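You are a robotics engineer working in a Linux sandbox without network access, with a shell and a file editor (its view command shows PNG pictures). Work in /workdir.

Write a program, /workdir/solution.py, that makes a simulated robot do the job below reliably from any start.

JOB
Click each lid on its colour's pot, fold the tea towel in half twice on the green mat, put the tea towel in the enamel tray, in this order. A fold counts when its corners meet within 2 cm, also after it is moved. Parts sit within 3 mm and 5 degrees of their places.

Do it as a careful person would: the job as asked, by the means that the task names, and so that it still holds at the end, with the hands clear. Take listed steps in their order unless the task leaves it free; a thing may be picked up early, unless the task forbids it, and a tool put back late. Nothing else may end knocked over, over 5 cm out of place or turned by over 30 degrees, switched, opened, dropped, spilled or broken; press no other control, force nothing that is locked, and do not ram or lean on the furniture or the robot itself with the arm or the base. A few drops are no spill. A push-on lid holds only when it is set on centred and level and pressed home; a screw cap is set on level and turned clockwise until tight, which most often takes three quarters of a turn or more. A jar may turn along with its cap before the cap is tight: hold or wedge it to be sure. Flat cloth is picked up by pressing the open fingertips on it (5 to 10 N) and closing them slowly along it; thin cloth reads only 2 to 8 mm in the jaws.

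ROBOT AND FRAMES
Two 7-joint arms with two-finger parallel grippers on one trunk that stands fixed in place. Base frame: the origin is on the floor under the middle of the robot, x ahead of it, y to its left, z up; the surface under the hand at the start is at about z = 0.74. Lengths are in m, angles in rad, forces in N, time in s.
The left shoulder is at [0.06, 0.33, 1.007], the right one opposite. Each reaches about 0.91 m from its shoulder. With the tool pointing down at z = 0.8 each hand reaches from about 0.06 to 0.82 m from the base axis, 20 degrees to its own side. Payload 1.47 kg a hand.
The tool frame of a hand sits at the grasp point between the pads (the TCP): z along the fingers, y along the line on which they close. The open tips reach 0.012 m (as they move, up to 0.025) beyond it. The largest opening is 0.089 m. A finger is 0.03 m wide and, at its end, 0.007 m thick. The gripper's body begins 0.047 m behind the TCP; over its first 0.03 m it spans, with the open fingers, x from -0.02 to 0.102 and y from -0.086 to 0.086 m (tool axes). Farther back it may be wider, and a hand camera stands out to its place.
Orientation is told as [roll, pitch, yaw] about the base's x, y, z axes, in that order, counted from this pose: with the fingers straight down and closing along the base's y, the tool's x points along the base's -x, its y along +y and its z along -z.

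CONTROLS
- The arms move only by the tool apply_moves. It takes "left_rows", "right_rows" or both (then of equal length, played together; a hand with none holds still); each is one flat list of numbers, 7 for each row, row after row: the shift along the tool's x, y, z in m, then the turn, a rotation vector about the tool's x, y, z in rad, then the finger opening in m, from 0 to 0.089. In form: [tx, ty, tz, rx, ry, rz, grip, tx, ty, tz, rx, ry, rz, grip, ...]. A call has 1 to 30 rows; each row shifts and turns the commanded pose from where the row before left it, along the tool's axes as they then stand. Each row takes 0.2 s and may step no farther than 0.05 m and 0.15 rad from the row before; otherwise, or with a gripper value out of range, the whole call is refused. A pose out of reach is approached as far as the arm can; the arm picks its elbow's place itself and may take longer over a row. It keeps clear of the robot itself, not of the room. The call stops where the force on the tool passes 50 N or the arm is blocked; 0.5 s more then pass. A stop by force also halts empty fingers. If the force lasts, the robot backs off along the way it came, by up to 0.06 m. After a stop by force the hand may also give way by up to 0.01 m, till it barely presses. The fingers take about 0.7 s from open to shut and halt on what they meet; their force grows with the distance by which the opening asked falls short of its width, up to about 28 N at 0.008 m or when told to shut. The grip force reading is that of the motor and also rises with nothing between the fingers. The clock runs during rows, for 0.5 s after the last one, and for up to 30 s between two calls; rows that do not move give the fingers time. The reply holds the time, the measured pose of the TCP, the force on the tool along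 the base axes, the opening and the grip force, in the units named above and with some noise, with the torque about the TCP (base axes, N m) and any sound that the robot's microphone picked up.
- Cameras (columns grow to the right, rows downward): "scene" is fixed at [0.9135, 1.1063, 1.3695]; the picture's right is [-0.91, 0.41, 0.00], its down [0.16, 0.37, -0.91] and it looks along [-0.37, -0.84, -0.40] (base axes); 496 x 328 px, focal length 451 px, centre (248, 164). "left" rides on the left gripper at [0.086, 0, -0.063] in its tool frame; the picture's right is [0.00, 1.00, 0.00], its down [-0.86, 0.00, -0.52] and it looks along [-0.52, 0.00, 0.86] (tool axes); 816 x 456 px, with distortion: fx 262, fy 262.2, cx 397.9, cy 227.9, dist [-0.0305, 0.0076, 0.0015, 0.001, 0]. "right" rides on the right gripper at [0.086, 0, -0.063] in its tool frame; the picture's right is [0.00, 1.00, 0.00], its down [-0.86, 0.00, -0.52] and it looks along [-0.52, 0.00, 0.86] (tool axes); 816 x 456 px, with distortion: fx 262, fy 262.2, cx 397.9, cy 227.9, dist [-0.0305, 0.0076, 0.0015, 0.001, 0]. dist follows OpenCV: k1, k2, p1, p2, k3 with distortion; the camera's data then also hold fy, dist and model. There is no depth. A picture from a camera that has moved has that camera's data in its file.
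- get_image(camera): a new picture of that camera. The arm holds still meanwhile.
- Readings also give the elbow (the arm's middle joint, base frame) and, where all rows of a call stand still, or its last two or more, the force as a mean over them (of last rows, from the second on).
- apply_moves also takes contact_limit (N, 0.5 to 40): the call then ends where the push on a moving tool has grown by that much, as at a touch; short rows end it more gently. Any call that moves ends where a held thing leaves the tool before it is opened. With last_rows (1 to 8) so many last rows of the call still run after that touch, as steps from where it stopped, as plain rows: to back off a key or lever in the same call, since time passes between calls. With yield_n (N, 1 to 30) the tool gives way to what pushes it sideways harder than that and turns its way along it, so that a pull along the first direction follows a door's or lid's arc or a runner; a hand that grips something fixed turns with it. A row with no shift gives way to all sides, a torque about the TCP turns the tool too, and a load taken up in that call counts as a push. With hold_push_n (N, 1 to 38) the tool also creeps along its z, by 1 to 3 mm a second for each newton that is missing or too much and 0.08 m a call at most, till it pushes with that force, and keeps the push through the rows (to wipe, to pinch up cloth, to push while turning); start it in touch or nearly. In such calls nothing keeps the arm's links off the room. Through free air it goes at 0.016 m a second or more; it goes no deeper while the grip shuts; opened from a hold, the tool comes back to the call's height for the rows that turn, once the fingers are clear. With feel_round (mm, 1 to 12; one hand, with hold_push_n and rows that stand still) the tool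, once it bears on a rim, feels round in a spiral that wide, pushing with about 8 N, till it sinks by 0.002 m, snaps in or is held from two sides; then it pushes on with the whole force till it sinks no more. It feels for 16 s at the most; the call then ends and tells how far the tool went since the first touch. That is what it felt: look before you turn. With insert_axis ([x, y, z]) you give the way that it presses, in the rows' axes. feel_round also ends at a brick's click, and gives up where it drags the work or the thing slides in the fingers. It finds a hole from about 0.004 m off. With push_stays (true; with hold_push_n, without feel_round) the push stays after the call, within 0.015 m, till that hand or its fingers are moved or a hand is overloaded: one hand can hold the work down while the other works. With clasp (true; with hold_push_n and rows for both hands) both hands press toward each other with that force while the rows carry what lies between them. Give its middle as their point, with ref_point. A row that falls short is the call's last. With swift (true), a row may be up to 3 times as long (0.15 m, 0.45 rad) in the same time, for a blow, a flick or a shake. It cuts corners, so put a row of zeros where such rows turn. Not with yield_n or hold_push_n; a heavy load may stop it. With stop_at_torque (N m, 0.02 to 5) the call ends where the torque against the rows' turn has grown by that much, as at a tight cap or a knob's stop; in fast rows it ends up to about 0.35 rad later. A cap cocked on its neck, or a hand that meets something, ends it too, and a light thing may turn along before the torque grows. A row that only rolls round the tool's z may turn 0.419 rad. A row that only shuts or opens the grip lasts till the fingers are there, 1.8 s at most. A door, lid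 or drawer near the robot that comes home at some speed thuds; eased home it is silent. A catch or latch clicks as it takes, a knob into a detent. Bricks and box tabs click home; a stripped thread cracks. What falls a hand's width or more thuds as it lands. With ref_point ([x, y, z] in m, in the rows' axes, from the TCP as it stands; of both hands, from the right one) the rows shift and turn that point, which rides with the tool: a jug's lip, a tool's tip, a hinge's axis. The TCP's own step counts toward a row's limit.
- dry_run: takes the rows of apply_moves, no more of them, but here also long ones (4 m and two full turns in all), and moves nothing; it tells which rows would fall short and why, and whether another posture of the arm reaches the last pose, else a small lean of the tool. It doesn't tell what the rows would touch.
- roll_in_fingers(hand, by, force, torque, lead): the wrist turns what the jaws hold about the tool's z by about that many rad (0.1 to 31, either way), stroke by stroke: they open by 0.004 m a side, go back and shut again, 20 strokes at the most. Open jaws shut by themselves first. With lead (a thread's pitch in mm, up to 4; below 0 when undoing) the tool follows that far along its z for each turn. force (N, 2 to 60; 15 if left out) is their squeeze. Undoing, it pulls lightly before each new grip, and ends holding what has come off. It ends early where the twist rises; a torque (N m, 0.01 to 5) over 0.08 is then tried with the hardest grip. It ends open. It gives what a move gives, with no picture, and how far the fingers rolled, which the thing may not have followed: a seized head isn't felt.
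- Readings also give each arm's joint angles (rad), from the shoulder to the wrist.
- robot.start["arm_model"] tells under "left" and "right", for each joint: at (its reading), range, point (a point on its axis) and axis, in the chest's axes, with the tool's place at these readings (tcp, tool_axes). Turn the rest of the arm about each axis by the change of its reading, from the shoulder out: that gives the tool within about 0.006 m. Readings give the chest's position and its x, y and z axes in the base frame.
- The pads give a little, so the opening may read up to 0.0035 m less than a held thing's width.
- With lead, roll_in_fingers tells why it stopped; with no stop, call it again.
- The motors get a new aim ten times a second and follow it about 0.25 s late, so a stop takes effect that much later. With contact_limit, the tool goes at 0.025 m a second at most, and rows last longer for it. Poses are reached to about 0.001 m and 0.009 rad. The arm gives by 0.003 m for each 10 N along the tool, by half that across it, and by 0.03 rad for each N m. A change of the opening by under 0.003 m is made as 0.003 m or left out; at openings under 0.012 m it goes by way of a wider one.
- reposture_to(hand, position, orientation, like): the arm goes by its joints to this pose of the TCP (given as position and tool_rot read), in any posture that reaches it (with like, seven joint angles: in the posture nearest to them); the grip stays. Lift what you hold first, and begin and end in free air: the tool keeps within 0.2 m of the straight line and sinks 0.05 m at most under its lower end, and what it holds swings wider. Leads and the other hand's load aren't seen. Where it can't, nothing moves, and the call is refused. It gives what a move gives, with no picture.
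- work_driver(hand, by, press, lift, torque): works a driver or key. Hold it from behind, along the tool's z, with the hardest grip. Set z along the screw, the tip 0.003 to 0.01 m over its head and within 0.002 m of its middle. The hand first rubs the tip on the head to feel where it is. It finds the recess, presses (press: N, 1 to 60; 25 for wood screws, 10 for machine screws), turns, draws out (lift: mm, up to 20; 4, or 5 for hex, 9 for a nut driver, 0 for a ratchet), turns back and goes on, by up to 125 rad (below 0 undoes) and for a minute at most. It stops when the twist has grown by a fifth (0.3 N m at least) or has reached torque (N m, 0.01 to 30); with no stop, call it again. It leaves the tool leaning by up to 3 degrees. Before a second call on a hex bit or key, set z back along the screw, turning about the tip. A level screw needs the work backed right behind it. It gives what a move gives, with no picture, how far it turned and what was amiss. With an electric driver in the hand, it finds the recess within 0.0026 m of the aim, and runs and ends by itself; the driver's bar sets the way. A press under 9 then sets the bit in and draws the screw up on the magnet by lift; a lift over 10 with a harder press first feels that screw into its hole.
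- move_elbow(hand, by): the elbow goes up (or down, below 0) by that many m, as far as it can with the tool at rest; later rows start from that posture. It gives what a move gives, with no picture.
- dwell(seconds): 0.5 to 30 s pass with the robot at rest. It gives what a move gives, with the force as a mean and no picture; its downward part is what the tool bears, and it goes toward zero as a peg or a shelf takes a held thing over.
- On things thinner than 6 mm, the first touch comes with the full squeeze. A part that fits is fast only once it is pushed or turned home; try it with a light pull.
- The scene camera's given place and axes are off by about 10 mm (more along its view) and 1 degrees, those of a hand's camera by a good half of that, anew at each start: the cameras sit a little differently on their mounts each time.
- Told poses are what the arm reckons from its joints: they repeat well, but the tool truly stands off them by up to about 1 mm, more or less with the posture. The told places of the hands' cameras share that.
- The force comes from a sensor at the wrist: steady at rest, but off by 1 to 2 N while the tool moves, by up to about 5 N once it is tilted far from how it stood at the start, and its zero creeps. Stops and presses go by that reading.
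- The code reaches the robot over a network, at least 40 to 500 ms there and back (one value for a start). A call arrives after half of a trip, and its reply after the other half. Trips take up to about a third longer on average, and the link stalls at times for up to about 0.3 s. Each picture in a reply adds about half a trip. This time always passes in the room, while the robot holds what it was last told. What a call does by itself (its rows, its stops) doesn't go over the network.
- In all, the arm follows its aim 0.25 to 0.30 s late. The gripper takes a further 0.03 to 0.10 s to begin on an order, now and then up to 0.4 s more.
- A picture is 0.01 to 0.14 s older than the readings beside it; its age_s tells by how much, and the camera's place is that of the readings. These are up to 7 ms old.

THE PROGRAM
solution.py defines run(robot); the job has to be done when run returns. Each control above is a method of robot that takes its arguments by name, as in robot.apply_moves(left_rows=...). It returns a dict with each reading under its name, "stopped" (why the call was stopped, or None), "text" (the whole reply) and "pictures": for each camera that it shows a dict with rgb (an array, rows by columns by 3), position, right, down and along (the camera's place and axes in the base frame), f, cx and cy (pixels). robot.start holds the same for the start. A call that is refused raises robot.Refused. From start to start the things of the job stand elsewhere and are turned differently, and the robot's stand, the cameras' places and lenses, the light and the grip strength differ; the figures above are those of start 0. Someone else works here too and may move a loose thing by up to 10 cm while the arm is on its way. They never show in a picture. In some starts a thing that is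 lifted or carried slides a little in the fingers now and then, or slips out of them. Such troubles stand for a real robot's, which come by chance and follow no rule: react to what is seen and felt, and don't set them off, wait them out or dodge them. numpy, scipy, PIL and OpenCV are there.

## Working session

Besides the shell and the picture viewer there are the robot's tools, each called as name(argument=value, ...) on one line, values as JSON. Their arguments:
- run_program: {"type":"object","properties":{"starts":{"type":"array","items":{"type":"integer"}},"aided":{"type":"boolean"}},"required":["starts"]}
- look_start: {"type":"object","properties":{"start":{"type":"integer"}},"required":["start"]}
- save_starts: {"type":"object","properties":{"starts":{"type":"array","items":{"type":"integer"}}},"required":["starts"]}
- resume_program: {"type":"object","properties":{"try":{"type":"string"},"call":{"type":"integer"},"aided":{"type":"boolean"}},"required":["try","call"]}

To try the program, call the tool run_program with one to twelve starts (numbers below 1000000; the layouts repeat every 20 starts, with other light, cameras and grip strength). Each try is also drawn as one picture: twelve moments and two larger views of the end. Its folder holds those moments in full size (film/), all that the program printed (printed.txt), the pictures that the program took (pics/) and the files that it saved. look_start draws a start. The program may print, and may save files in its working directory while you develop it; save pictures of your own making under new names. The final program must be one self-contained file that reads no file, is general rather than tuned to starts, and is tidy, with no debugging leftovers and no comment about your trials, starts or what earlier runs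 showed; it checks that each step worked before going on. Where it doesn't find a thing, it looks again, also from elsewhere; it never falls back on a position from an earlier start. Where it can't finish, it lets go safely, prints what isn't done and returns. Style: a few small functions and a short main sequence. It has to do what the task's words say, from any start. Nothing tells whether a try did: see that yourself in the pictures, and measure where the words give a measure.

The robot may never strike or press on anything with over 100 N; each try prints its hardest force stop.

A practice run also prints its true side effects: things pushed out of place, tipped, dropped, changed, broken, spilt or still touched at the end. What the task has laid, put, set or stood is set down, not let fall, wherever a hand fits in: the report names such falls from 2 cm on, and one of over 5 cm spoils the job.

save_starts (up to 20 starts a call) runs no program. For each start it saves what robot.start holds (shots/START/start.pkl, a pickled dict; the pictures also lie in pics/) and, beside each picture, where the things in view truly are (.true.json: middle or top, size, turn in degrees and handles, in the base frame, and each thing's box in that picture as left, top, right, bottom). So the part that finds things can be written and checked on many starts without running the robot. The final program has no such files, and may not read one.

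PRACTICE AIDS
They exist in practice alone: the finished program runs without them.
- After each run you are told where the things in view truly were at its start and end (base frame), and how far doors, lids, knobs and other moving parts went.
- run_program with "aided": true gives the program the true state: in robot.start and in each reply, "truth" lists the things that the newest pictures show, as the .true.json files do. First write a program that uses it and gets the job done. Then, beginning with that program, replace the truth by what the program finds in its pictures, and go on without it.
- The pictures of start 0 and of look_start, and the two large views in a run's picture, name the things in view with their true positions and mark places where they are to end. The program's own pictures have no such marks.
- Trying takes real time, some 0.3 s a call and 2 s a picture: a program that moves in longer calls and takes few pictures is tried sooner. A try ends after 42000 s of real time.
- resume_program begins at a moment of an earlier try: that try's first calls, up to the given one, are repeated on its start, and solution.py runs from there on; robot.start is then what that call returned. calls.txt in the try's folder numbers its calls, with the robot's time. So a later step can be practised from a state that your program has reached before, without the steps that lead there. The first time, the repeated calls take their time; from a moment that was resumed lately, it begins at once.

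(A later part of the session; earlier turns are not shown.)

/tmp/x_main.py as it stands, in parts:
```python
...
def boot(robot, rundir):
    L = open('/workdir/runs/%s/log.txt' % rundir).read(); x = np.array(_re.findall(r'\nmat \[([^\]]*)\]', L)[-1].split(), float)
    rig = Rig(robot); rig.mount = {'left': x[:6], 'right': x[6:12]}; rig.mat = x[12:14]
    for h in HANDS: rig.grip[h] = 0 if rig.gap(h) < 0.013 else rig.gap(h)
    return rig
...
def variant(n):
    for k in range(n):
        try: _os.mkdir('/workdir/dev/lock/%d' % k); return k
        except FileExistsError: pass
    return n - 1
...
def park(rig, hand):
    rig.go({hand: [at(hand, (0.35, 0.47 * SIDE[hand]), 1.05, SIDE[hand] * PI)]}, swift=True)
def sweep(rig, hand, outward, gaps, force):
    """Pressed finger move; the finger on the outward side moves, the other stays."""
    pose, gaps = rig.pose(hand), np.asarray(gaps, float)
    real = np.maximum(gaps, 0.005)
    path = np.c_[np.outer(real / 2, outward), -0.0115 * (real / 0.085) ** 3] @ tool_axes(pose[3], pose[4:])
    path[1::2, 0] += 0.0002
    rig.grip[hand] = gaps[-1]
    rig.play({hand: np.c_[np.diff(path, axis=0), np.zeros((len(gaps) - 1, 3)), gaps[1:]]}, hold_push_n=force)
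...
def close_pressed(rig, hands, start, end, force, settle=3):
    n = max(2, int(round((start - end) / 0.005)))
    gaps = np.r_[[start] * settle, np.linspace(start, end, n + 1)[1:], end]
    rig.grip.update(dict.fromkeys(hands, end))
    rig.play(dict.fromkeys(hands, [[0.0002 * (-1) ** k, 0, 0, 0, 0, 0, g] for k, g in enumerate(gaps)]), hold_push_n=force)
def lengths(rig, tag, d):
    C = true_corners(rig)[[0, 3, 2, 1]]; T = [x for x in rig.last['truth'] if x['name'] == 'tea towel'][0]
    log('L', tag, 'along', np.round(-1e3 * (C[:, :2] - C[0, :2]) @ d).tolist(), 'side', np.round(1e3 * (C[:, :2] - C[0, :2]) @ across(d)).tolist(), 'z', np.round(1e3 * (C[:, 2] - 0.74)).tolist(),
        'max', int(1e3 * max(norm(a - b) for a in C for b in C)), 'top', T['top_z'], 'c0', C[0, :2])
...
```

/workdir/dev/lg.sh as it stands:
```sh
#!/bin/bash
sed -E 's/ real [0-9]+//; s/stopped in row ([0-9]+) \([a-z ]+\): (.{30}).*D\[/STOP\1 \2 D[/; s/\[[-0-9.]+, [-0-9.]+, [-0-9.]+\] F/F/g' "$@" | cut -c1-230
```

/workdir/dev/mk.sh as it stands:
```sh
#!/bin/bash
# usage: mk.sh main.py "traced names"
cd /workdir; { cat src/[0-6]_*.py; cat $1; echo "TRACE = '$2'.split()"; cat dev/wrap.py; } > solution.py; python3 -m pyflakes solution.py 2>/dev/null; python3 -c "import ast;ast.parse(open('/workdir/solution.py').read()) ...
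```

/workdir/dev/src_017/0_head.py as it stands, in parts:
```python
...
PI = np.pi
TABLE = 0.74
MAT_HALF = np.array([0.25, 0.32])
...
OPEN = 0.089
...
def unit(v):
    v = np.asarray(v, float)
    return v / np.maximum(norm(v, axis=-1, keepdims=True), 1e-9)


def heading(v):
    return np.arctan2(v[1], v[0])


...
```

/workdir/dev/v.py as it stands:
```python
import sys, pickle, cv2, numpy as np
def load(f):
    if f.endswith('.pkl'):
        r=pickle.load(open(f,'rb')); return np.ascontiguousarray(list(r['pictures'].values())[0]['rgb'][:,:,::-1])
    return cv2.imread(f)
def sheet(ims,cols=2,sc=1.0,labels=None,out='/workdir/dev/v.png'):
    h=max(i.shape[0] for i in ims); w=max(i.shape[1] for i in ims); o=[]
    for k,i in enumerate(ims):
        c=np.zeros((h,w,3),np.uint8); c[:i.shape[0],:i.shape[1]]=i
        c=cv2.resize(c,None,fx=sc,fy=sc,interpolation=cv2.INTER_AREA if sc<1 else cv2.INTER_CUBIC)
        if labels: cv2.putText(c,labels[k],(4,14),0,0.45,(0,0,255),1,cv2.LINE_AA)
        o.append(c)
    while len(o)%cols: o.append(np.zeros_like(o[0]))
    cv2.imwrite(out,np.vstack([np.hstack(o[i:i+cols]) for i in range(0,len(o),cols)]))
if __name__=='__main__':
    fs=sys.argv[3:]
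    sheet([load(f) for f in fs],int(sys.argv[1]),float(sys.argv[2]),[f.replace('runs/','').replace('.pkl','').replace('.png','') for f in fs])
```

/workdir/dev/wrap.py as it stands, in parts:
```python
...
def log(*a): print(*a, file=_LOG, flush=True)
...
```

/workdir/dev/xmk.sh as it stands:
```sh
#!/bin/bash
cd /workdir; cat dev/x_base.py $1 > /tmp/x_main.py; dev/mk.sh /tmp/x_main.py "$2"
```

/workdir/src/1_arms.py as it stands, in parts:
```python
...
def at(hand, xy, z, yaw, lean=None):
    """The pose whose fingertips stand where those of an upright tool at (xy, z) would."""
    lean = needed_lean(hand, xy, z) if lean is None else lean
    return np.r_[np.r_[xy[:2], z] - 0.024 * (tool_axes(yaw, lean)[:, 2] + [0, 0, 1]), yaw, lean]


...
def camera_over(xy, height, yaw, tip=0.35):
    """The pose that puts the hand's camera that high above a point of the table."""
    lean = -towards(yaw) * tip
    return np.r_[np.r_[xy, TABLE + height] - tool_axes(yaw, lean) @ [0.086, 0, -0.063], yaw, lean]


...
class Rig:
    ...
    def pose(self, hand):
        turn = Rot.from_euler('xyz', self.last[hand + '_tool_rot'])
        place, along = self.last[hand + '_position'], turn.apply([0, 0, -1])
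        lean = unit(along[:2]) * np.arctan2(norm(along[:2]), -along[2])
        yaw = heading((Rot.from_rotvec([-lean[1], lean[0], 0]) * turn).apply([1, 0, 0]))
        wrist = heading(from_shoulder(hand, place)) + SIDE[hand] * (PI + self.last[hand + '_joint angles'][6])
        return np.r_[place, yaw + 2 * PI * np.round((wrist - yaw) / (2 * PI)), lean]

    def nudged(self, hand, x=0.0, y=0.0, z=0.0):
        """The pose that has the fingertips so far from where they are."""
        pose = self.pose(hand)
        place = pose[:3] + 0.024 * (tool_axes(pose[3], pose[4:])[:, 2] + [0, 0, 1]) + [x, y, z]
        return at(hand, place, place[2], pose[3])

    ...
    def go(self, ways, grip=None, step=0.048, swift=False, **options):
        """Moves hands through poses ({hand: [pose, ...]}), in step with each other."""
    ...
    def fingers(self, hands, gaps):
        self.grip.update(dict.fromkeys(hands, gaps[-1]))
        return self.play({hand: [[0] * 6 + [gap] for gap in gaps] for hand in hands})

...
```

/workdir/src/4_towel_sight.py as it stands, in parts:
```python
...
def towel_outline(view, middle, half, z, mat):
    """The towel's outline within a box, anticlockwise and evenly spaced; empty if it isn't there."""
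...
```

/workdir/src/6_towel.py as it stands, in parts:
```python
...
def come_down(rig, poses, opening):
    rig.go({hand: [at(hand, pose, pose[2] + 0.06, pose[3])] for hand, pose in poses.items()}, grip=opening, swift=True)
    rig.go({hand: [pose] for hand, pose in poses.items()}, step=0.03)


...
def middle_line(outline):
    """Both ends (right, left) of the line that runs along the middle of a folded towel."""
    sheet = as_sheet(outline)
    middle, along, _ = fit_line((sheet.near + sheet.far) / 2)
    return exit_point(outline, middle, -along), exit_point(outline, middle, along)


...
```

```bash
cd /workdir; dev/lg.sh runs/046_start17/log.txt; python3 dev/v.py 3 0.62 runs/046_start17/shot*.pkl
```

```text
  #1 t=179.6 l [0.3936, -0.2131, 0.8234] F[0.3, -0.2, 0.1] gap 0.0760 0.0 r [0.5056, -0.2121, 0.8244] F[0.3, -0.1, 0.4] gap 0.0760 0.0   D[6, 8, 436, 438, 442, 432] Z[3, 1, 1, 1]
  #2 t=181.2 l [0.3962, -0.2125, 0.7697] F[0.4, 0.0, 0.1] gap 0.0760 0.1 r [0.5056, -0.2117, 0.7699] F[0.3, -0.3, 0.1] gap 0.0760 0.1   D[6, 8, 436, 438, 442, 432] Z[3, 1, 1, 1]
  #3 t=187.3 l [0.399, -0.2149, 0.7699] F[1.3, -0.3, 7.5] gap 0.0184 1.3 r [0.5064, -0.2109, 0.7696] F[0.9, 0.6, 7.9] gap 0.0184 1.1 {'hold_push_n': 8}  D[5, 10, 376, 382, 385, 373] Z[3, 2, 1, 1]
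  #4 t=188.5 l [0.3986, -0.2141, 0.7704] F[1.0, -0.8, 2.8] gap 0.0180 0.6 r [0.5048, -0.2124, 0.7701] F[0.6, 0.2, 1.3] gap 0.0184 0.0   D[6, 11, 375, 382, 385, 372] Z[3, 2, 1, 1]
  #5 t=194.9 l [0.3979, -0.2135, 0.77] F[0.7, -0.3, 3.0] gap 0.0053 6.6 r [0.5054, -0.2122, 0.7695] F[0.2, -0.7, 1.9] gap 0.0048 8.3   D[9, 15, 363, 377, 376, 364] Z[2, 2, 1, 2]
  #6 t=198.4 l [0.3486, -0.2285, 1.0012] F[0.5, -0.1, 0.0] gap 0.0053 7.0 r [0.4522, -0.2778, 1.0033] F[-0.2, 0.0, 0.5] gap 0.0048 7.8   D[7, 14, 40, 22, 28, 34] Z[37, 66, 53, 41]
  #7 t=200.8 l [0.348, -0.2293, 1.0012] F[0.8, -0.2, 0.1] gap 0.0053 6.7   D[7, 17, 40, 18, 24, 35] Z[37, 66, 54, 42]
L hang along [0.0, 2.0, 16.0, 28.0] side [0.0, -5.0, -9.0, -4.0] z [37.0, 42.0, 54.0, 66.0] max 40 top 1.007 c0 [ 0.342 -0.201]
  #8 t=204.3 l [0.3736, -0.1767, 0.9389] F[0.9, -0.2, 0.0] gap 0.0053 7.2 r [0.4773, -0.2278, 0.9391] F[-0.5, 0.0, 0.5] gap 0.0048 8.1   D[17, 2, 33, 15, 32, 16] Z[1, 3, 1, 1]
L touch along [0.0, 16.0, 31.0, 32.0] side [0.0, -6.0, -8.0, -9.0] z [1.0, 1.0, 1.0, 3.0] max 33 top 0.944 c0 [ 0.359 -0.151]
  #9 t=207.3 l [0.4376, -0.0492, 0.7847] F[0.4, -0.4, 0.6] gap 0.0053 6.5 r [0.5377, -0.0962, 0.7854] F[-0.3, 0.1, 0.8] gap 0.0048 7.8   D[13, 3, 37, 25, 38, 25] Z[2, 3, 1, 1]
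L land along [0.0, 12.0, 33.0, 31.0] side [0.0, -5.0, -20.0, -21.0] z [2.0, 1.0, 1.0, 3.0] max 38 top 0.789 c0 [ 0.343 -0.155]
  #10 t=209.3 l [0.4416, -0.0406, 0.7805] F[0.3, -0.4, 0.9] gap 0.0053 6.9 r [0.5403, -0.0891, 0.7812] F[-0.3, 0.1, 1.0] gap 0.0048 7.6   D[13, 8, 30, 24, 36, 19] Z[1, 4, 1, 1]
L land2 along [0.0, 12.0, 29.0, 22.0] side [0.0, -5.0, -22.0, -22.0] z [1.0, 1.0, 1.0, 4.0] max 36 top 0.785 c0 [ 0.342 -0.154]
  #11 t=211.7 l [0.4419, -0.041, 0.7812] F[0.1, 0.0, 0.0] gap 0.0281 0.2 r [0.5408, -0.0884, 0.7803] F[0.2, -0.2, 0.6] gap 0.0281 0.0   D[13, 7, 30, 24, 36, 19] Z[1, 4, 1, 1]
L opened along [0.0, 12.0, 29.0, 22.0] side [0.0, -5.0, -22.0, -21.0] z [1.0, 1.0, 1.0, 4.0] max 36 top 0.783 c0 [ 0.342 -0.154]
  #12 t=213.0 l [0.4431, -0.0358, 0.8021] F[0.3, 0.1, -0.1] gap 0.0281 0.1 r [0.5434, -0.084, 0.8036] F[0.1, -0.1, 0.1] gap 0.0281 0.0   D[13, 7, 30, 24, 36, 19] Z[1, 4, 1, 1]
L released along [0.0, 12.0, 29.0, 22.0] side [0.0, -5.0, -22.0, -21.0] z [1.0, 1.0, 1.0, 4.0] max 36 top 0.781 c0 [ 0.342 -0.154]
  #13 shot001_left [[0.342, -0.154, 0.741], [0.351, -0.183, 0.744], [0.349, -0.19, 0.741], [0.341, -0.167, 0.741]] open 0.25 d [13, 7, 30, 24, 36, 19]
  #14 t=216.0 l [0.35, 0.0253, 0.9231] F[0.1, 0.1, -0.1] gap 0.0281 0.0 r [0.6485, -0.1188, 0.9213] F[0.3, -0.2, 0.1] gap 0.0281 0.0   D[13, 7, 30, 24, 36, 19] Z[1, 4, 1, 1]
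  #15 t=219.8 l [0.4012, 0.3001, 0.9997] F[-0.1, -0.1, 0.0] gap 0.0888 0.0 r [0.398, -0.1368, 0.9515] F[-0.2, -0.2, -0.7] gap 0.0888 0.0   D[13, 7, 30, 24, 36, 19] Z[1, 4, 1, 1]
  #16 shot002_right [[0.342, -0.154, 0.741], [0.351, -0.183, 0.744], [0.349, -0.19, 0.741], [0.341, -0.167, 0.741]] open 0.25 d [13, 7, 30, 24, 36, 19]
  #17 t=222.0 r [0.3507, -0.4683, 1.0521] F[0.1, 0.2, 0.0] gap 0.0888 0.1   D[13, 7, 30, 24, 36, 19] Z[1, 4, 1, 1]
  #18 t=225.1 l [0.4926, -0.063, 0.8378] F[-0.2, -0.2, 0.1] gap 0.0391 0.1   D[13, 7, 30, 24, 36, 19] Z[1, 4, 1, 1]
  #19 t=227.5 l [0.4902, -0.0666, 0.7764] F[0.7, -0.7, 1.3] gap 0.0396 0.2   D[13, 7, 30, 24, 36, 19] Z[1, 4, 1, 1]
L down along [0.0, 12.0, 29.0, 22.0] side [0.0, -5.0, -22.0, -21.0] z [1.0, 1.0, 1.0, 4.0] max 36 top 0.771 c0 [ 0.342 -0.154]
  #20 shot003_left [[0.342, -0.154, 0.741], [0.351, -0.183, 0.744], [0.349, -0.19, 0.741], [0.341, -0.167, 0.741]] open 0.26 d [13, 7, 30, 24, 36, 19]
  #21 t=231.2 l [0.4897, -0.0668, 0.7759] F[0.1, -0.1, 0.8] gap 0.0048 1.4   D[12, 11, 23, 20, 29, 19] Z[2, 6, 2, 1]
L shut along [0.0, 11.0, 17.0, 7.0] side [0.0, -4.0, -24.0, -22.0] z [2.0, 1.0, 2.0, 6.0] max 29 top 0.779 c0 [ 0.342 -0.154]
  #22 shot004_left [[0.342, -0.154, 0.742], [0.359, -0.17, 0.746], [0.356, -0.18, 0.742], [0.341, -0.166, 0.741]] open 0.24 d [12, 11, 23, 20, 29, 19]
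  #23 t=235.0 l [0.4186, -0.2169, 1.0198] F[0.5, 0.2, -0.5] gap 0.0048 0.6   D[20, 21, 92, 77, 75, 94] Z[3, 95, 77, 1]
L hang along [0.0, 21.0, 10.0, 12.0] side [0.0, -3.0, -14.0, -2.0] z [3.0, 1.0, 77.0, 95.0] max 94 top 1.009 c0 [ 0.376 -0.172]
  #24 t=238.8 l [0.4994, 0.1496, 1.0137] F[-0.2, -0.6, -0.4] gap 0.0048 1.2   D[23, 16, 88, 83, 74, 97] Z[4, 85, 70, 1]
  #25 t=240.4 l [0.4995, 0.1496, 1.0138] F[-0.1, -0.3, -0.4] gap 0.0048 0.9   D[22, 17, 88, 83, 74, 99] Z[6, 85, 69, 1]
L hang along [0.0, 17.0, -31.0, -36.0] side [0.0, -14.0, -24.0, -19.0] z [6.0, 1.0, 69.0, 85.0] max 99 top 1.003 c0 [0.437 0.105]
  #26 shot005_left [[0.437, 0.105, 0.746], [0.456, 0.141, 0.825], [0.461, 0.136, 0.809], [0.451, 0.088, 0.741]] open 0.09 d [22, 17, 88, 83, 74, 99]
  #27 t=243.9 l [0.4999, 0.2081, 0.947] F[0.1, -0.2, -0.2] gap 0.0048 0.7   D[25, 13, 71, 75, 61, 86] Z[1, 34, 33, 1]
L touch along [0.0, 18.0, -50.0, -62.0] side [0.0, -18.0, -17.0, -11.0] z [1.0, 1.0, 33.0, 34.0] max 86 top 0.937 c0 [0.438 0.09 ]
  #28 shot006_left [[0.438, 0.09, 0.741], [0.449, 0.152, 0.775], [0.455, 0.14, 0.773], [0.456, 0.072, 0.741]] open 0.16 d [25, 13, 71, 75, 61, 87]
  #29 t=247.8 l [0.5001, 0.3603, 0.7921] F[0.0, -0.4, 0.9] gap 0.0048 1.8   D[20, 13, 78, 75, 68, 86] Z[26, 19, 17, 42]
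L land along [0.0, 5.0, -66.0, -78.0] side [0.0, -12.0, -14.0, -8.0] z [26.0, 42.0, 17.0, 19.0] max 86 top 0.786 c0 [0.439 0.124]
  #30 shot007_left [[0.439, 0.124, 0.766], [0.447, 0.202, 0.759], [0.453, 0.19, 0.757], [0.451, 0.119, 0.782]] open 0.30 d [20, 13, 78, 75, 68, 86]
  #31 t=249.9 l [0.5, 0.3599, 0.7922] F[-0.1, -0.2, 0.2] gap 0.0281 0.1   D[20, 13, 77, 73, 67, 84] Z[26, 19, 17, 42]
L opened along [0.0, 4.0, -65.0, -77.0] side [0.0, -12.0, -14.0, -8.0] z [26.0, 42.0, 17.0, 19.0] max 84 top 0.784 c0 [0.439 0.124]
  #32 t=251.5 l [0.4993, 0.3648, 0.8219] F[-0.2, -0.5, 0.2] gap 0.0281 0.1   D[20, 12, 77, 74, 68, 84] Z[26, 19, 17, 42]
L released along [0.0, 4.0, -66.0, -77.0] side [0.0, -12.0, -14.0, -8.0] z [26.0, 42.0, 17.0, 19.0] max 84 top 0.782 c0 [0.439 0.124]
  #33 t=253.8 l [0.412, 0.2694, 0.921] F[0.1, -0.4, 0.3] gap 0.0888 0.1   D[20, 12, 77, 74, 68, 84] Z[26, 19, 17, 42]
  #34 shot008_left [[0.439, 0.124, 0.766], [0.447, 0.201, 0.759], [0.453, 0.19, 0.757], [0.451, 0.12, 0.782]] open 0.31 d [20, 12, 77, 74, 68, 84]
```

View /workdir/dev/v.png

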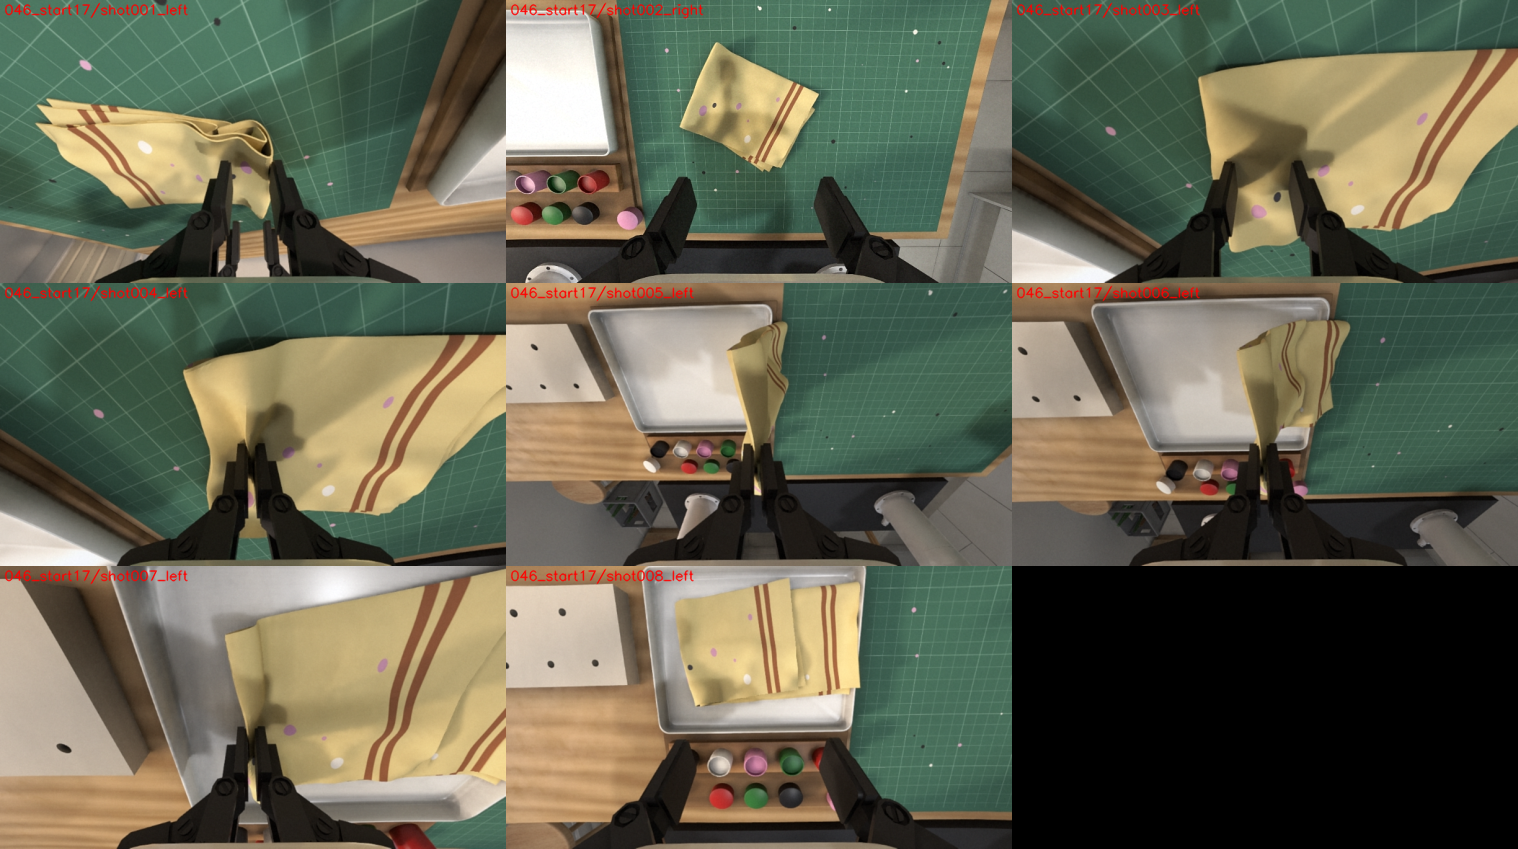

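```bash
cd /workdir; rm -rf dev/lock/*; cat > dev/x1.py <<'EOF'
def run(robot):
    rig = boot(robot, '017_start17'); v = variant(2)
    view = rig.view('right'); outline = towel_outline(view, rig.mat, MAT_HALF + 0.1, TABLE + 0.005, rig.mat)
    end, fold = middle_line(outline); d = unit(fold - end); log(v, end, fold, d); lengths(rig, 'start', d)
    park(rig, 'right'); tray = np.array([0.5, 0.27]); Y = np.array([0, 1.0]); Z = np.zeros(2); O = 0.085
    inset = (0.055, 0.075)[v]; p = end + inset * d
    yaw = heading(d) + (0, PI / 2)[v]; turn = PI / 2 - heading(d)
    come_down(rig, {'left': at('left', p, TABLE + 0.026, yaw, Z)}, O)
    close_pressed(rig, ['left'], O, 0.025, 10); lengths(rig, 'pinched', d); rig.view('left')
    rig.go({'left': [rig.pose('left') + [0, 0, 0.004, 0, 0, 0]]})
    rig.fingers(['left'], [0.016, 0.009]); lengths(rig, 'shut', d); rig.view('left')
    rig.go({'left': [at('left', p + b * d, TABLE + h, yaw, Z) for b, h in ((0.01, 0.07), (0.09, 0.17), (0.12, 0.25))]}, step=0.03); lengths(rig, 'hang', d); rig.view('left')
    T = TABLE + 0.013; yaw += turn; G = tray + (inset - 0.105 + (0, 0.035)[v]) * Y
    rig.go({'left': [at('left', tray + 0.12 * Y, T + 0.24, yaw, Z), at('left', tray + 0.12 * Y, T + 0.19, yaw, Z)]}, step=0.04); lengths(rig, 'over', Y); rig.view('left')
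    rig.go({'left': [at('left', tray + 0.09 * Y, T + 0.15, yaw, Z), at('left', G + 0.03 * Y, T + 0.06, yaw, Z), at('left', G, T + 0.035, yaw, Z)]}, step=0.02); lengths(rig, 'land', Y); rig.view('left')
    sweep(rig, 'left', (Z, -Y)[v], [0.009] * 4 + list(np.linspace(0.016, O, 12)) + [O], 7); lengths(rig, 'widened', Y); rig.view('left')
    rig.go({'left': [rig.pose('left') + [0, 0, 0.04, 0, 0, 0]]}); lengths(rig, 'released', Y)
    rig.go({'left': [rig.nudged('left', z=0.05), camera_over((0.47, 0.27), 0.27, PI)]}, grip=OPEN, swift=True); rig.view('left')
EOF
dev/xmk.sh dev/x1.py ""
```

```text
(no output)
```

resume_program(try="044_start17", call=92, aided=true)

```text
start 17: the program ran to its end; ended at 263 s after 20 calls; force stops 0; side effects: none; picture: runs/047_start17/film.png
truly, at the start (base frame, m): pot lid middle [0.257, 0.208, 0.757], turned -90.0 degrees; pot lid middle [0.261, 0.44, 0.754], turned -105.0 degrees; pot lid middle [0.247, 0.117, 0.757], turned 129.0 degrees; pot lid middle [0.257, 0.27, 0.757], turned -90.0 degrees; pot lid middle [0.257, 0.332, 0.757], turned -90.0 degrees; tea towel middle [0.331, -0.399, 0.759], its own corners [[0.323, -0.362, 0.741], [0.451, -0.472, 0.743], [0.372, -0.424, 0.793], [0.21, -0.346, 0.741]], 25% lying open; green mat top [0.45, -0.22, 0.74], turned 90.0 degrees; enamel tray top [0.5, 0.27, 0.753], turned -90.0 degrees; drying rack middle [0.53, 0.615, 0.754], turned -90.0 degrees; enamel tray middle [0.5, 0.27, 0.761], turned -90.0 degrees
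truly, at the end (base frame, m): pot lid middle [0.257, 0.208, 0.757], turned -90.0 degrees; pot lid middle [0.261, 0.44, 0.754], turned -105.0 degrees; pot lid middle [0.247, 0.117, 0.757], turned 129.0 degrees; pot lid middle [0.257, 0.27, 0.757], turned -90.0 degrees; pot lid middle [0.257, 0.332, 0.757], turned -90.0 degrees; tea towel middle [0.494, 0.273, 0.761], its own corners [[0.424, 0.199, 0.754], [0.428, 0.188, 0.756], [0.431, 0.171, 0.754], [0.419, 0.198, 0.756]], 24% lying open; green mat top [0.45, -0.22, 0.74], turned 90.0 degrees; enamel tray top [0.5, 0.27, 0.753], turned -90.0 degrees; finger paint set middle [0.335, 0.27, 0.769], turned -90.0 degrees; finger paint board middle [0.425, 0.27, 0.744], turned -90.0 degrees; enamel tray middle [0.5, 0.27, 0.761], turned -90.0 degrees; drying rack middle [0.53, 0.615, 0.754], turned -90.0 degrees
```

resume_program(try="044_start17", call=92, aided=true)

```text
start 17: the program ran to its end; ended at 263 s after 20 calls; force stops 0; side effects: none; picture: runs/048_start17/film.png
truly, at the start (base frame, m): pot lid middle [0.257, 0.208, 0.757], turned -90.0 degrees; pot lid middle [0.261, 0.44, 0.754], turned -105.0 degrees; pot lid middle [0.247, 0.117, 0.757], turned 129.0 degrees; pot lid middle [0.257, 0.27, 0.757], turned -90.0 degrees; pot lid middle [0.257, 0.332, 0.757], turned -90.0 degrees; tea towel middle [0.331, -0.399, 0.759], its own corners [[0.323, -0.362, 0.741], [0.451, -0.472, 0.743], [0.372, -0.424, 0.793], [0.21, -0.346, 0.741]], 25% lying open; green mat top [0.45, -0.22, 0.74], turned 90.0 degrees; enamel tray top [0.5, 0.27, 0.753], turned -90.0 degrees; drying rack middle [0.53, 0.615, 0.754], turned -90.0 degrees; enamel tray middle [0.5, 0.27, 0.761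], turned -90.0 degrees
truly, at the end (base frame, m): pot lid middle [0.257, 0.208, 0.757], turned -90.0 degrees; pot lid middle [0.261, 0.44, 0.754], turned -105.0 degrees; pot lid middle [0.247, 0.117, 0.757], turned 129.0 degrees; pot lid middle [0.257, 0.27, 0.757], turned -90.0 degrees; pot lid middle [0.257, 0.332, 0.757], turned -90.0 degrees; tea towel middle [0.502, 0.315, 0.767], its own corners [[0.461, 0.29, 0.754], [0.448, 0.251, 0.754], [0.43, 0.298, 0.754], [0.441, 0.301, 0.755]], 20% lying open; green mat top [0.45, -0.22, 0.74], turned 90.0 degrees; enamel tray top [0.5, 0.27, 0.753], turned -90.0 degrees; finger paint set middle [0.335, 0.27, 0.769], turned -90.0 degrees; finger paint board middle [0.425, 0.27, 0.744], turned -90.0 degrees; enamel tray middle [0.5, 0.27, 0.761], turned -90.0 degrees; drying rack middle [0.53, 0.615, 0.754], turned -90.0 degrees
```

```bash
cd /workdir; dev/lg.sh runs/047_start17/log.txt runs/048_start17/log.txt; python3 dev/v.py 4 0.55 runs/047_start17/shot*.pkl runs/048_start17/shot*.pkl
```

```text
  #1 shot001_right [[0.352, -0.181, 0.741], [0.364, -0.172, 0.745], [0.361, -0.181, 0.744], [0.352, -0.184, 0.742]] open 0.26 d [3, 9, 15, 9, 9, 17]
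0 [ 0.42314128 -0.21950119] [ 0.51113451 -0.01427756] [0.39407156 0.91907976]
L start along [0.0, 3.0, -4.0, -13.0] side [0.0, -1.0, -8.0, -7.0] z [1.0, 2.0, 4.0, 5.0] max 17 top 0.77 c0 [ 0.352 -0.181]
  #2 t=224.8 r [0.3498, -0.4699, 1.051] F[0.0, -0.1, -0.4] gap 0.0888 0.0   D[3, 9, 15, 9, 9, 17] Z[1, 5, 4, 2]
  #3 t=226.9 l [0.445, -0.1686, 0.8244] F[-0.3, -0.3, -0.2] gap 0.0848 0.1   D[3, 9, 15, 9, 9, 17] Z[1, 5, 4, 2]
  #4 t=228.4 l [0.4465, -0.1696, 0.7673] F[0.2, -0.2, 0.3] gap 0.0848 0.1   D[3, 9, 15, 9, 9, 17] Z[1, 5, 4, 2]
  #5 t=234.4 l [0.4462, -0.1722, 0.7685] F[-2.3, 0.9, 10.6] gap 0.0244 5.4 {'hold_push_n': 10}  D[1, 10, 19, 10, 10, 19] Z[1, 6, 5, 2]
L pinched along [0.0, 1.0, -4.0, -13.0] side [0.0, -0.0, -9.0, -14.0] z [1.0, 2.0, 5.0, 6.0] max 19 top 0.773 c0 [ 0.374 -0.193]
  #6 shot002_left [[0.374, -0.193, 0.741], [0.392, -0.187, 0.746], [0.384, -0.193, 0.745], [0.374, -0.194, 0.742]] open 0.21 d [1, 10, 19, 10, 10, 19]
  #7 t=236.2 l [0.4465, -0.1712, 0.7692] F[-0.3, -1.4, 4.9] gap 0.0236 1.5   D[2, 10, 21, 11, 11, 21] Z[1, 6, 4, 3]
  #8 t=238.8 l [0.4468, -0.1703, 0.7686] F[-0.3, 0.2, 4.9] gap 0.0084 4.7   D[15, 13, 32, 15, 19, 24] Z[1, 11, 8, 9]
L shut along [0.0, -14.0, -11.0, -22.0] side [0.0, 1.0, -14.0, -21.0] z [1.0, 9.0, 8.0, 11.0] max 32 top 0.776 c0 [ 0.37  -0.187]
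  #9 shot003_left [[0.37, -0.187, 0.741], [0.398, -0.175, 0.751], [0.387, -0.182, 0.748], [0.374, -0.174, 0.749]] open 0.21 d [15, 13, 32, 15, 19, 24]
  #10 t=243.3 l [0.4906, -0.0593, 0.9876] F[0.1, -0.4, -0.2] gap 0.0079 3.9   D[9, 26, 48, 26, 31, 40] Z[156, 186, 182, 161]
L hang along [0.0, -8.0, -4.0, -28.0] side [0.0, 1.0, 17.0, 25.0] z [156.0, 161.0, 182.0, 186.0] max 48 top 0.994 c0 [ 0.467 -0.107]
  #11 shot004_left [[0.466, -0.107, 0.896], [0.455, -0.071, 0.926], [0.453, -0.097, 0.922], [0.469, -0.098, 0.901]] open 0.12 d [10, 26, 48, 26, 30, 39]
  #12 t=247.8 l [0.4981, 0.3902, 0.9438] F[0.1, 0.1, -0.2] gap 0.0079 3.8   D[8, 27, 49, 26, 30, 42] Z[112, 143, 137, 117]
L over along [0.0, -7.0, -2.0, -26.0] side [0.0, 1.0, 17.0, 29.0] z [112.0, 117.0, 137.0, 143.0] max 49 top 0.95 c0 [0.498 0.338]
  #13 shot005_left [[0.497, 0.338, 0.852], [0.468, 0.364, 0.883], [0.481, 0.34, 0.878], [0.496, 0.345, 0.857]] open 0.12 d [8, 27, 49, 26, 30, 42]
  #14 t=252.1 l [0.5004, 0.2195, 0.7891] F[0.0, 0.1, 0.9] gap 0.0079 3.0   D[3, 17, 7, 22, 21, 7] Z[14, 19, 14, 16]
L land along [0.0, 0.0, 22.0, 5.0] side [0.0, 3.0, 0.0, -2.0] z [14.0, 16.0, 14.0, 19.0] max 22 top 0.796 c0 [0.448 0.206]
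  #15 shot006_left [[0.448, 0.206, 0.754], [0.45, 0.201, 0.759], [0.448, 0.184, 0.754], [0.445, 0.206, 0.756]] open 0.20 d [3, 17, 7, 22, 21, 7]
  #16 t=257.8 l [0.5017, 0.2194, 0.7706] F[-0.6, 0.2, 6.7] gap 0.0844 2.1 {'hold_push_n': 7}  D[4, 16, 7, 23, 23, 7] Z[14, 17, 14, 15]
L widened along [0.0, 0.0, 23.0, 7.0] side [0.0, 4.0, -1.0, 1.0] z [14.0, 15.0, 14.0, 17.0] max 23 top 0.783 c0 [0.427 0.199]
  #17 shot007_left [[0.427, 0.199, 0.754], [0.426, 0.192, 0.757], [0.428, 0.176, 0.754], [0.423, 0.199, 0.755]] open 0.24 d [4, 16, 7, 23, 23, 7]
  #18 t=259.7 l [0.5002, 0.2195, 0.8071] F[-0.3, -0.1, 0.2] gap 0.0833 0.1   D[5, 17, 11, 29, 28, 13] Z[14, 16, 14, 16]
L released along [0.0, 1.0, 28.0, 11.0] side [0.0, 5.0, -7.0, -4.0] z [14.0, 16.0, 14.0, 16.0] max 29 top 0.783 c0 [0.424 0.199]
  #19 t=261.9 l [0.4108, 0.2707, 0.9215] F[-0.1, -0.5, 0.2] gap 0.0888 0.0   D[5, 17, 11, 29, 28, 13] Z[14, 16, 14, 16]
  #20 shot008_left [[0.424, 0.199, 0.754], [0.428, 0.188, 0.756], [0.431, 0.171, 0.754], [0.419, 0.198, 0.756]] open 0.24 d [5, 17, 11, 29, 28, 13]
  #1 shot001_right [[0.352, -0.181, 0.741], [0.364, -0.172, 0.745], [0.361, -0.181, 0.744], [0.352, -0.184, 0.742]] open 0.26 d [3, 9, 15, 9, 9, 17]
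1 [ 0.42313605 -0.21924226] [ 0.51117739 -0.01431253] [0.39473093 0.91879677]
L start along [0.0, 3.0, -4.0, -13.0] side [0.0, -1.0, -8.0, -7.0] z [1.0, 2.0, 4.0, 5.0] max 17 top 0.77 c0 [ 0.352 -0.181]
  #2 t=224.8 r [0.3501, -0.47, 1.0512] F[0.0, -0.2, -0.3] gap 0.0888 0.0   D[3, 9, 15, 9, 9, 17] Z[1, 5, 4, 2]
  #3 t=228.1 l [0.455, -0.1486, 0.8264] F[-0.2, -0.2, 0.0] gap 0.0848 0.0   D[3, 9, 15, 9, 9, 17] Z[1, 5, 4, 2]
  #4 t=230.5 l [0.4517, -0.1519, 0.7647] F[0.0, -0.1, 0.1] gap 0.0848 0.0   D[3, 9, 15, 9, 9, 17] Z[1, 5, 4, 2]
  #5 t=236.6 l [0.453, -0.155, 0.7686] F[0.0, -1.4, 10.3] gap 0.0236 2.4 {'hold_push_n': 10}  D[3, 8, 16, 10, 10, 17] Z[1, 6, 4, 2]
L pinched along [0.0, 3.0, -4.0, -12.0] side [0.0, -1.0, -9.0, -9.0] z [1.0, 2.0, 4.0, 6.0] max 17 top 0.774 c0 [ 0.362 -0.173]
  #6 shot002_left [[0.362, -0.173, 0.741], [0.375, -0.165, 0.746], [0.372, -0.173, 0.744], [0.362, -0.176, 0.742]] open 0.21 d [3, 8, 16, 10, 10, 17]
  #7 t=238.5 l [0.4524, -0.1544, 0.7688] F[0.7, -2.2, 6.0] gap 0.0228 0.5   D[3, 9, 16, 10, 10, 17] Z[1, 6, 4, 2]
  #8 t=240.4 l [0.4517, -0.1544, 0.7689] F[-0.4, -1.6, 6.5] gap 0.0139 23.8   D[3, 5, 18, 13, 13, 19] Z[1, 7, 5, 2]
L shut along [0.0, 3.0, -5.0, -10.0] side [0.0, -1.0, -12.0, -14.0] z [1.0, 2.0, 5.0, 7.0] max 19 top 0.774 c0 [ 0.362 -0.172]
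  #9 shot003_left [[0.362, -0.172, 0.741], [0.379, -0.168, 0.747], [0.375, -0.172, 0.745], [0.362, -0.175, 0.742]] open 0.21 d [3, 5, 18, 13, 13, 19]
  #10 t=244.9 l [0.501, -0.0382, 0.9854] F[0.0, -0.2, -0.4] gap 0.0137 23.5   D[144, 22, 177, 19, 155, 39] Z[42, 203, 181, 164]
L hang along [0.0, -51.0, -42.0, -45.0] side [0.0, 59.0, 56.0, 61.0] z [42.0, 164.0, 181.0, 203.0] max 177 top 0.993 c0 [ 0.469 -0.091]
  #11 shot004_left [[0.47, -0.09, 0.781], [0.431, -0.027, 0.943], [0.434, -0.03, 0.921], [0.435, -0.021, 0.904]] open 0.11 d [145, 22, 178, 19, 156, 39]
  #12 t=249.2 l [0.5012, 0.3891, 0.9428] F[-0.1, -0.3, -0.1] gap 0.0137 23.3   D[130, 22, 164, 20, 143, 40] Z[14, 159, 138, 119]
L over along [0.0, -64.0, -57.0, -61.0] side [0.0, 44.0, 43.0, 49.0] z [14.0, 119.0, 138.0, 159.0] max 164 top 0.95 c0 [0.482 0.311]
  #13 shot005_left [[0.483, 0.313, 0.755], [0.432, 0.373, 0.899], [0.438, 0.369, 0.877], [0.437, 0.376, 0.858]] open 0.11 d [129, 23, 164, 20, 141, 41]
  #14 t=253.8 l [0.4984, 0.2747, 0.7881] F[0.2, -0.2, 0.7] gap 0.0137 23.8   D[21, 25, 37, 12, 29, 34] Z[14, 14, 14, 16]
L land along [0.0, -8.0, 1.0, 26.0] side [0.0, 20.0, 29.0, 27.0] z [14.0, 16.0, 14.0, 14.0] max 37 top 0.808 c0 [0.461 0.289]
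  #15 shot006_left [[0.461, 0.289, 0.754], [0.434, 0.263, 0.754], [0.432, 0.288, 0.754], [0.441, 0.297, 0.756]] open 0.17 d [21, 25, 37, 12, 29, 34]
  #16 t=258.7 l [0.4993, 0.2384, 0.7711] F[-0.3, 0.9, 6.1] gap 0.0856 2.8 {'hold_push_n': 7}  D[22, 47, 39, 10, 31, 48] Z[15, 14, 14, 17]
L widened along [0.0, -11.0, -8.0, 37.0] side [0.0, 20.0, 30.0, 14.0] z [15.0, 17.0, 14.0, 14.0] max 48 top 0.808 c0 [0.461 0.29 ]
  #17 shot007_left [[0.461, 0.29, 0.755], [0.447, 0.253, 0.754], [0.431, 0.298, 0.754], [0.441, 0.301, 0.757]] open 0.19 d [22, 47, 39, 10, 31, 48]
  #18 t=260.7 l [0.498, 0.2381, 0.809] F[0.1, -0.4, 0.1] gap 0.0848 0.0   D[22, 50, 41, 11, 32, 50] Z[14, 14, 14, 15]
L released along [0.0, -11.0, -8.0, 39.0] side [0.0, 20.0, 31.0, 13.0] z [14.0, 15.0, 14.0, 14.0] max 50 top 0.802 c0 [0.461 0.29 ]
  #19 t=262.3 l [0.4115, 0.2703, 0.9218] F[0.1, -0.7, 0.3] gap 0.0888 0.0   D[22, 50, 41, 11, 32, 50] Z[14, 14, 14, 15]
  #20 shot008_left [[0.461, 0.29, 0.754], [0.448, 0.251, 0.754], [0.43, 0.298, 0.754], [0.441, 0.301, 0.755]] open 0.20 d [22, 50, 41, 11, 32, 50]
```

View /workdir/dev/v.png

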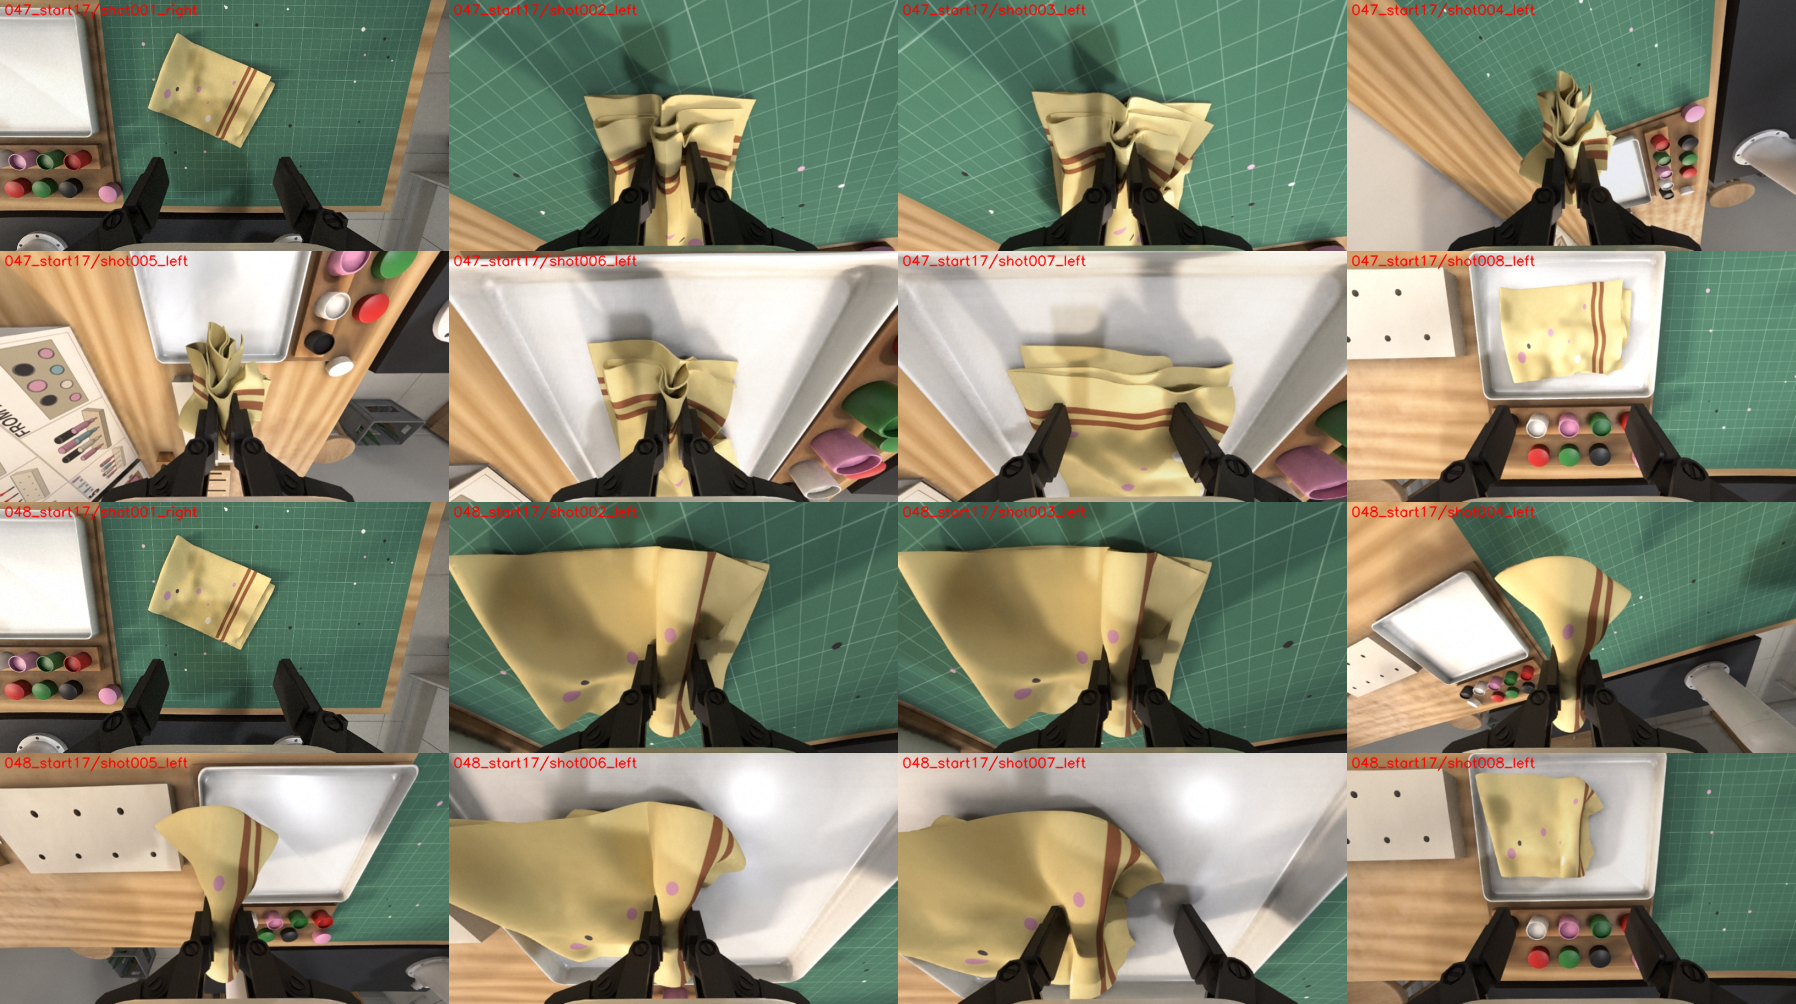

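```bash
cd /workdir; for r in 046 047 048; do grep -o "real [0-9]*" runs/${r}_start17/log.txt | awk '{s+=$2} END{print s}'; ls -l --time-style=full-iso runs/${r}_start17/solution.py runs/${r}_start17/log.txt | cut -c30-; done; for r in 018 019 020 021 022 023 024 025 026 027 028 029 030 031 032 034 035 036 037 038 039 040 041 042 043; do echo "== $r: $(grep -c . runs/${r}_start17/log.txt) $(grep -E 'hold_push' runs/${r}_start17/log.txt | head -2 | grep -oE '(l|r) \[[^]]*\]|gap [0-9.]*' | tr '\n' ' ') final $(grep -oE 'D\[[^]]*\]' runs/${r}_start17/log.txt | tail -1)"; done
```

```text
909
9 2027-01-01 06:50:37.584856758 +0000 runs/046_start17/log.txt
8 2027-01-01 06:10:05.274440055 +0000 runs/046_start17/solution.py
736
3 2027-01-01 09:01:11.112400020 +0000 runs/047_start17/log.txt
6 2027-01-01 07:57:38.435128962 +0000 runs/047_start17/solution.py
545
3 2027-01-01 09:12:59.712023639 +0000 runs/048_start17/log.txt
6 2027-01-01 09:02:32.413121070 +0000 runs/048_start17/solution.py
== 018: 21 l [0.6399, -0.013, 0.766] gap 0.0053 r [0.6385, -0.406, 0.7663] gap 0.0012 l [0.6572, 0.0057, 0.7637] gap 0.0508 r [0.6547, -0.4251, 0.7645] gap 0.0504  final 
== 019: 30 r [0.357, -0.4, 0.7541] gap 0.0859 l [0.6383, -0.0117, 0.7658] gap 0.0032  final 
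== 020: 27 l [0.3646, -0.0108, 0.766] gap 0.0000 r [0.3648, -0.3838, 0.7661] gap 0.0024 l [0.3717, -0.0157, 0.7659] gap 0.0016  final 
== 021: 66 l [0.3544, 0.0037, 0.7544] gap 0.0856 r [0.3527, -0.3937, 0.7542] gap 0.0859 l [0.3512, 0.0069, 0.7554] gap 0.0864 r [0.3502, -0.3979, 0.756] gap 0.0859  final D[5, 10, 426, 432, 435, 423]
== 022: 9 r [0.4542, -0.1951, 0.7664] gap 0.0312 r [0.4533, -0.1942, 0.7668] gap 0.0112  final D[20, 18, 359, 387, 375, 371]
== 023: 7 r [0.4524, -0.1965, 0.7668] gap 0.0112  final D[16, 16, 361, 385, 375, 371]
== 024: 7 r [0.4536, -0.1952, 0.7666] gap 0.0060  final D[22, 30, 367, 410, 395, 382]
== 025: 7 r [0.4534, -0.1929, 0.7669] gap 0.0089  final D[6, 8, 321, 325, 328, 318]
== 026: 27 r [0.4523, -0.1956, 0.7668] gap 0.0065 l [0.4904, 0.036, 0.7681] gap 0.0115  final D[9, 71, 80, 22, 25, 85]
== 027: 56 r [0.4537, -0.1941, 0.7669] gap 0.0089 l [0.4511, 0.0812, 0.7671] gap 0.0043  final D[39, 53, 87, 40, 74, 50]
== 028: 28 r [0.4157, -0.1241, 0.7631] gap 0.0488 r [0.4155, -0.1242, 0.7647] gap 0.0343  final D[10, 10, 13, 24, 20, 21]
== 029: 48 r [0.4532, -0.2115, 0.7666] gap 0.0032 r [0.4447, -0.162, 0.7664] gap 0.0604  final D[18, 35, 36, 54, 72, 19]
== 030: 44 r [0.4276, -0.1829, 0.7668] gap 0.0067 r [0.3756, -0.1569, 0.7653] gap 0.0528  final D[57, 20, 59, 52, 77, 36]
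== 031: 28 l [0.4524, -0.0365, 0.7667] gap 0.0079 l [0.5051, -0.0147, 0.7688] gap 0.0748  final D[18, 101, 38, 101, 85, 30]
== 032: 17 r [0.4051, -0.1463, 0.7699] gap 0.0040 r [0.4077, -0.1998, 0.7671] gap 0.0508  final D[4, 35, 12, 27, 29, 10]
== 034: 49  final D[6, 8, 436, 438, 442, 432]
== 035: 19 l [0.3999, -0.1995, 0.7696] gap 0.0067 r [0.506, -0.1953, 0.7691] gap 0.0067  final D[5, 47, 16, 41, 46, 15]
== 036: 16 l [0.4005, -0.213, 0.7699] gap 0.0115 r [0.5038, -0.2105, 0.768] gap 0.0040  final D[47, 44, 15, 12, 58, 34]
== 037: 13 l [0.4064, -0.2149, 0.7668] gap 0.0024 r [0.5049, -0.2106, 0.7707] gap 0.0103  final D[71, 125, 38, 49, 117, 88]
== 038: 32 l [0.4027, -0.2124, 0.7666] gap 0.0024 r [0.5091, -0.2091, 0.7701] gap 0.0112  final D[280, 273, 45, 47, 309, 248]
== 039: 16 l [0.3995, -0.2158, 0.7679] gap 0.0492 l [0.3986, -0.2163, 0.7701] gap 0.0223  final D[6, 11, 307, 316, 318, 305]
== 040: 26 l [0.399, -0.2149, 0.7702] gap 0.0223 r [0.5039, -0.2101, 0.7691] gap 0.0221  final D[17, 9, 17, 22, 10, 31]
== 041: 12 r [0.416, -0.1736, 0.7689] gap 0.0149  final D[14, 6, 11, 17, 7, 23]
== 042: 28 r [0.3966, -0.1625, 0.7683] gap 0.0137 r [0.3965, -0.1706, 0.7685] gap 0.0127  final D[16, 3, 5, 17, 6, 18]
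== 043: 18 r [0.4249, -0.1283, 0.7701] gap 0.0084 r [0.415, -0.149, 0.7676] gap 0.0480  final D[18, 11, 5, 31, 13, 21]
```

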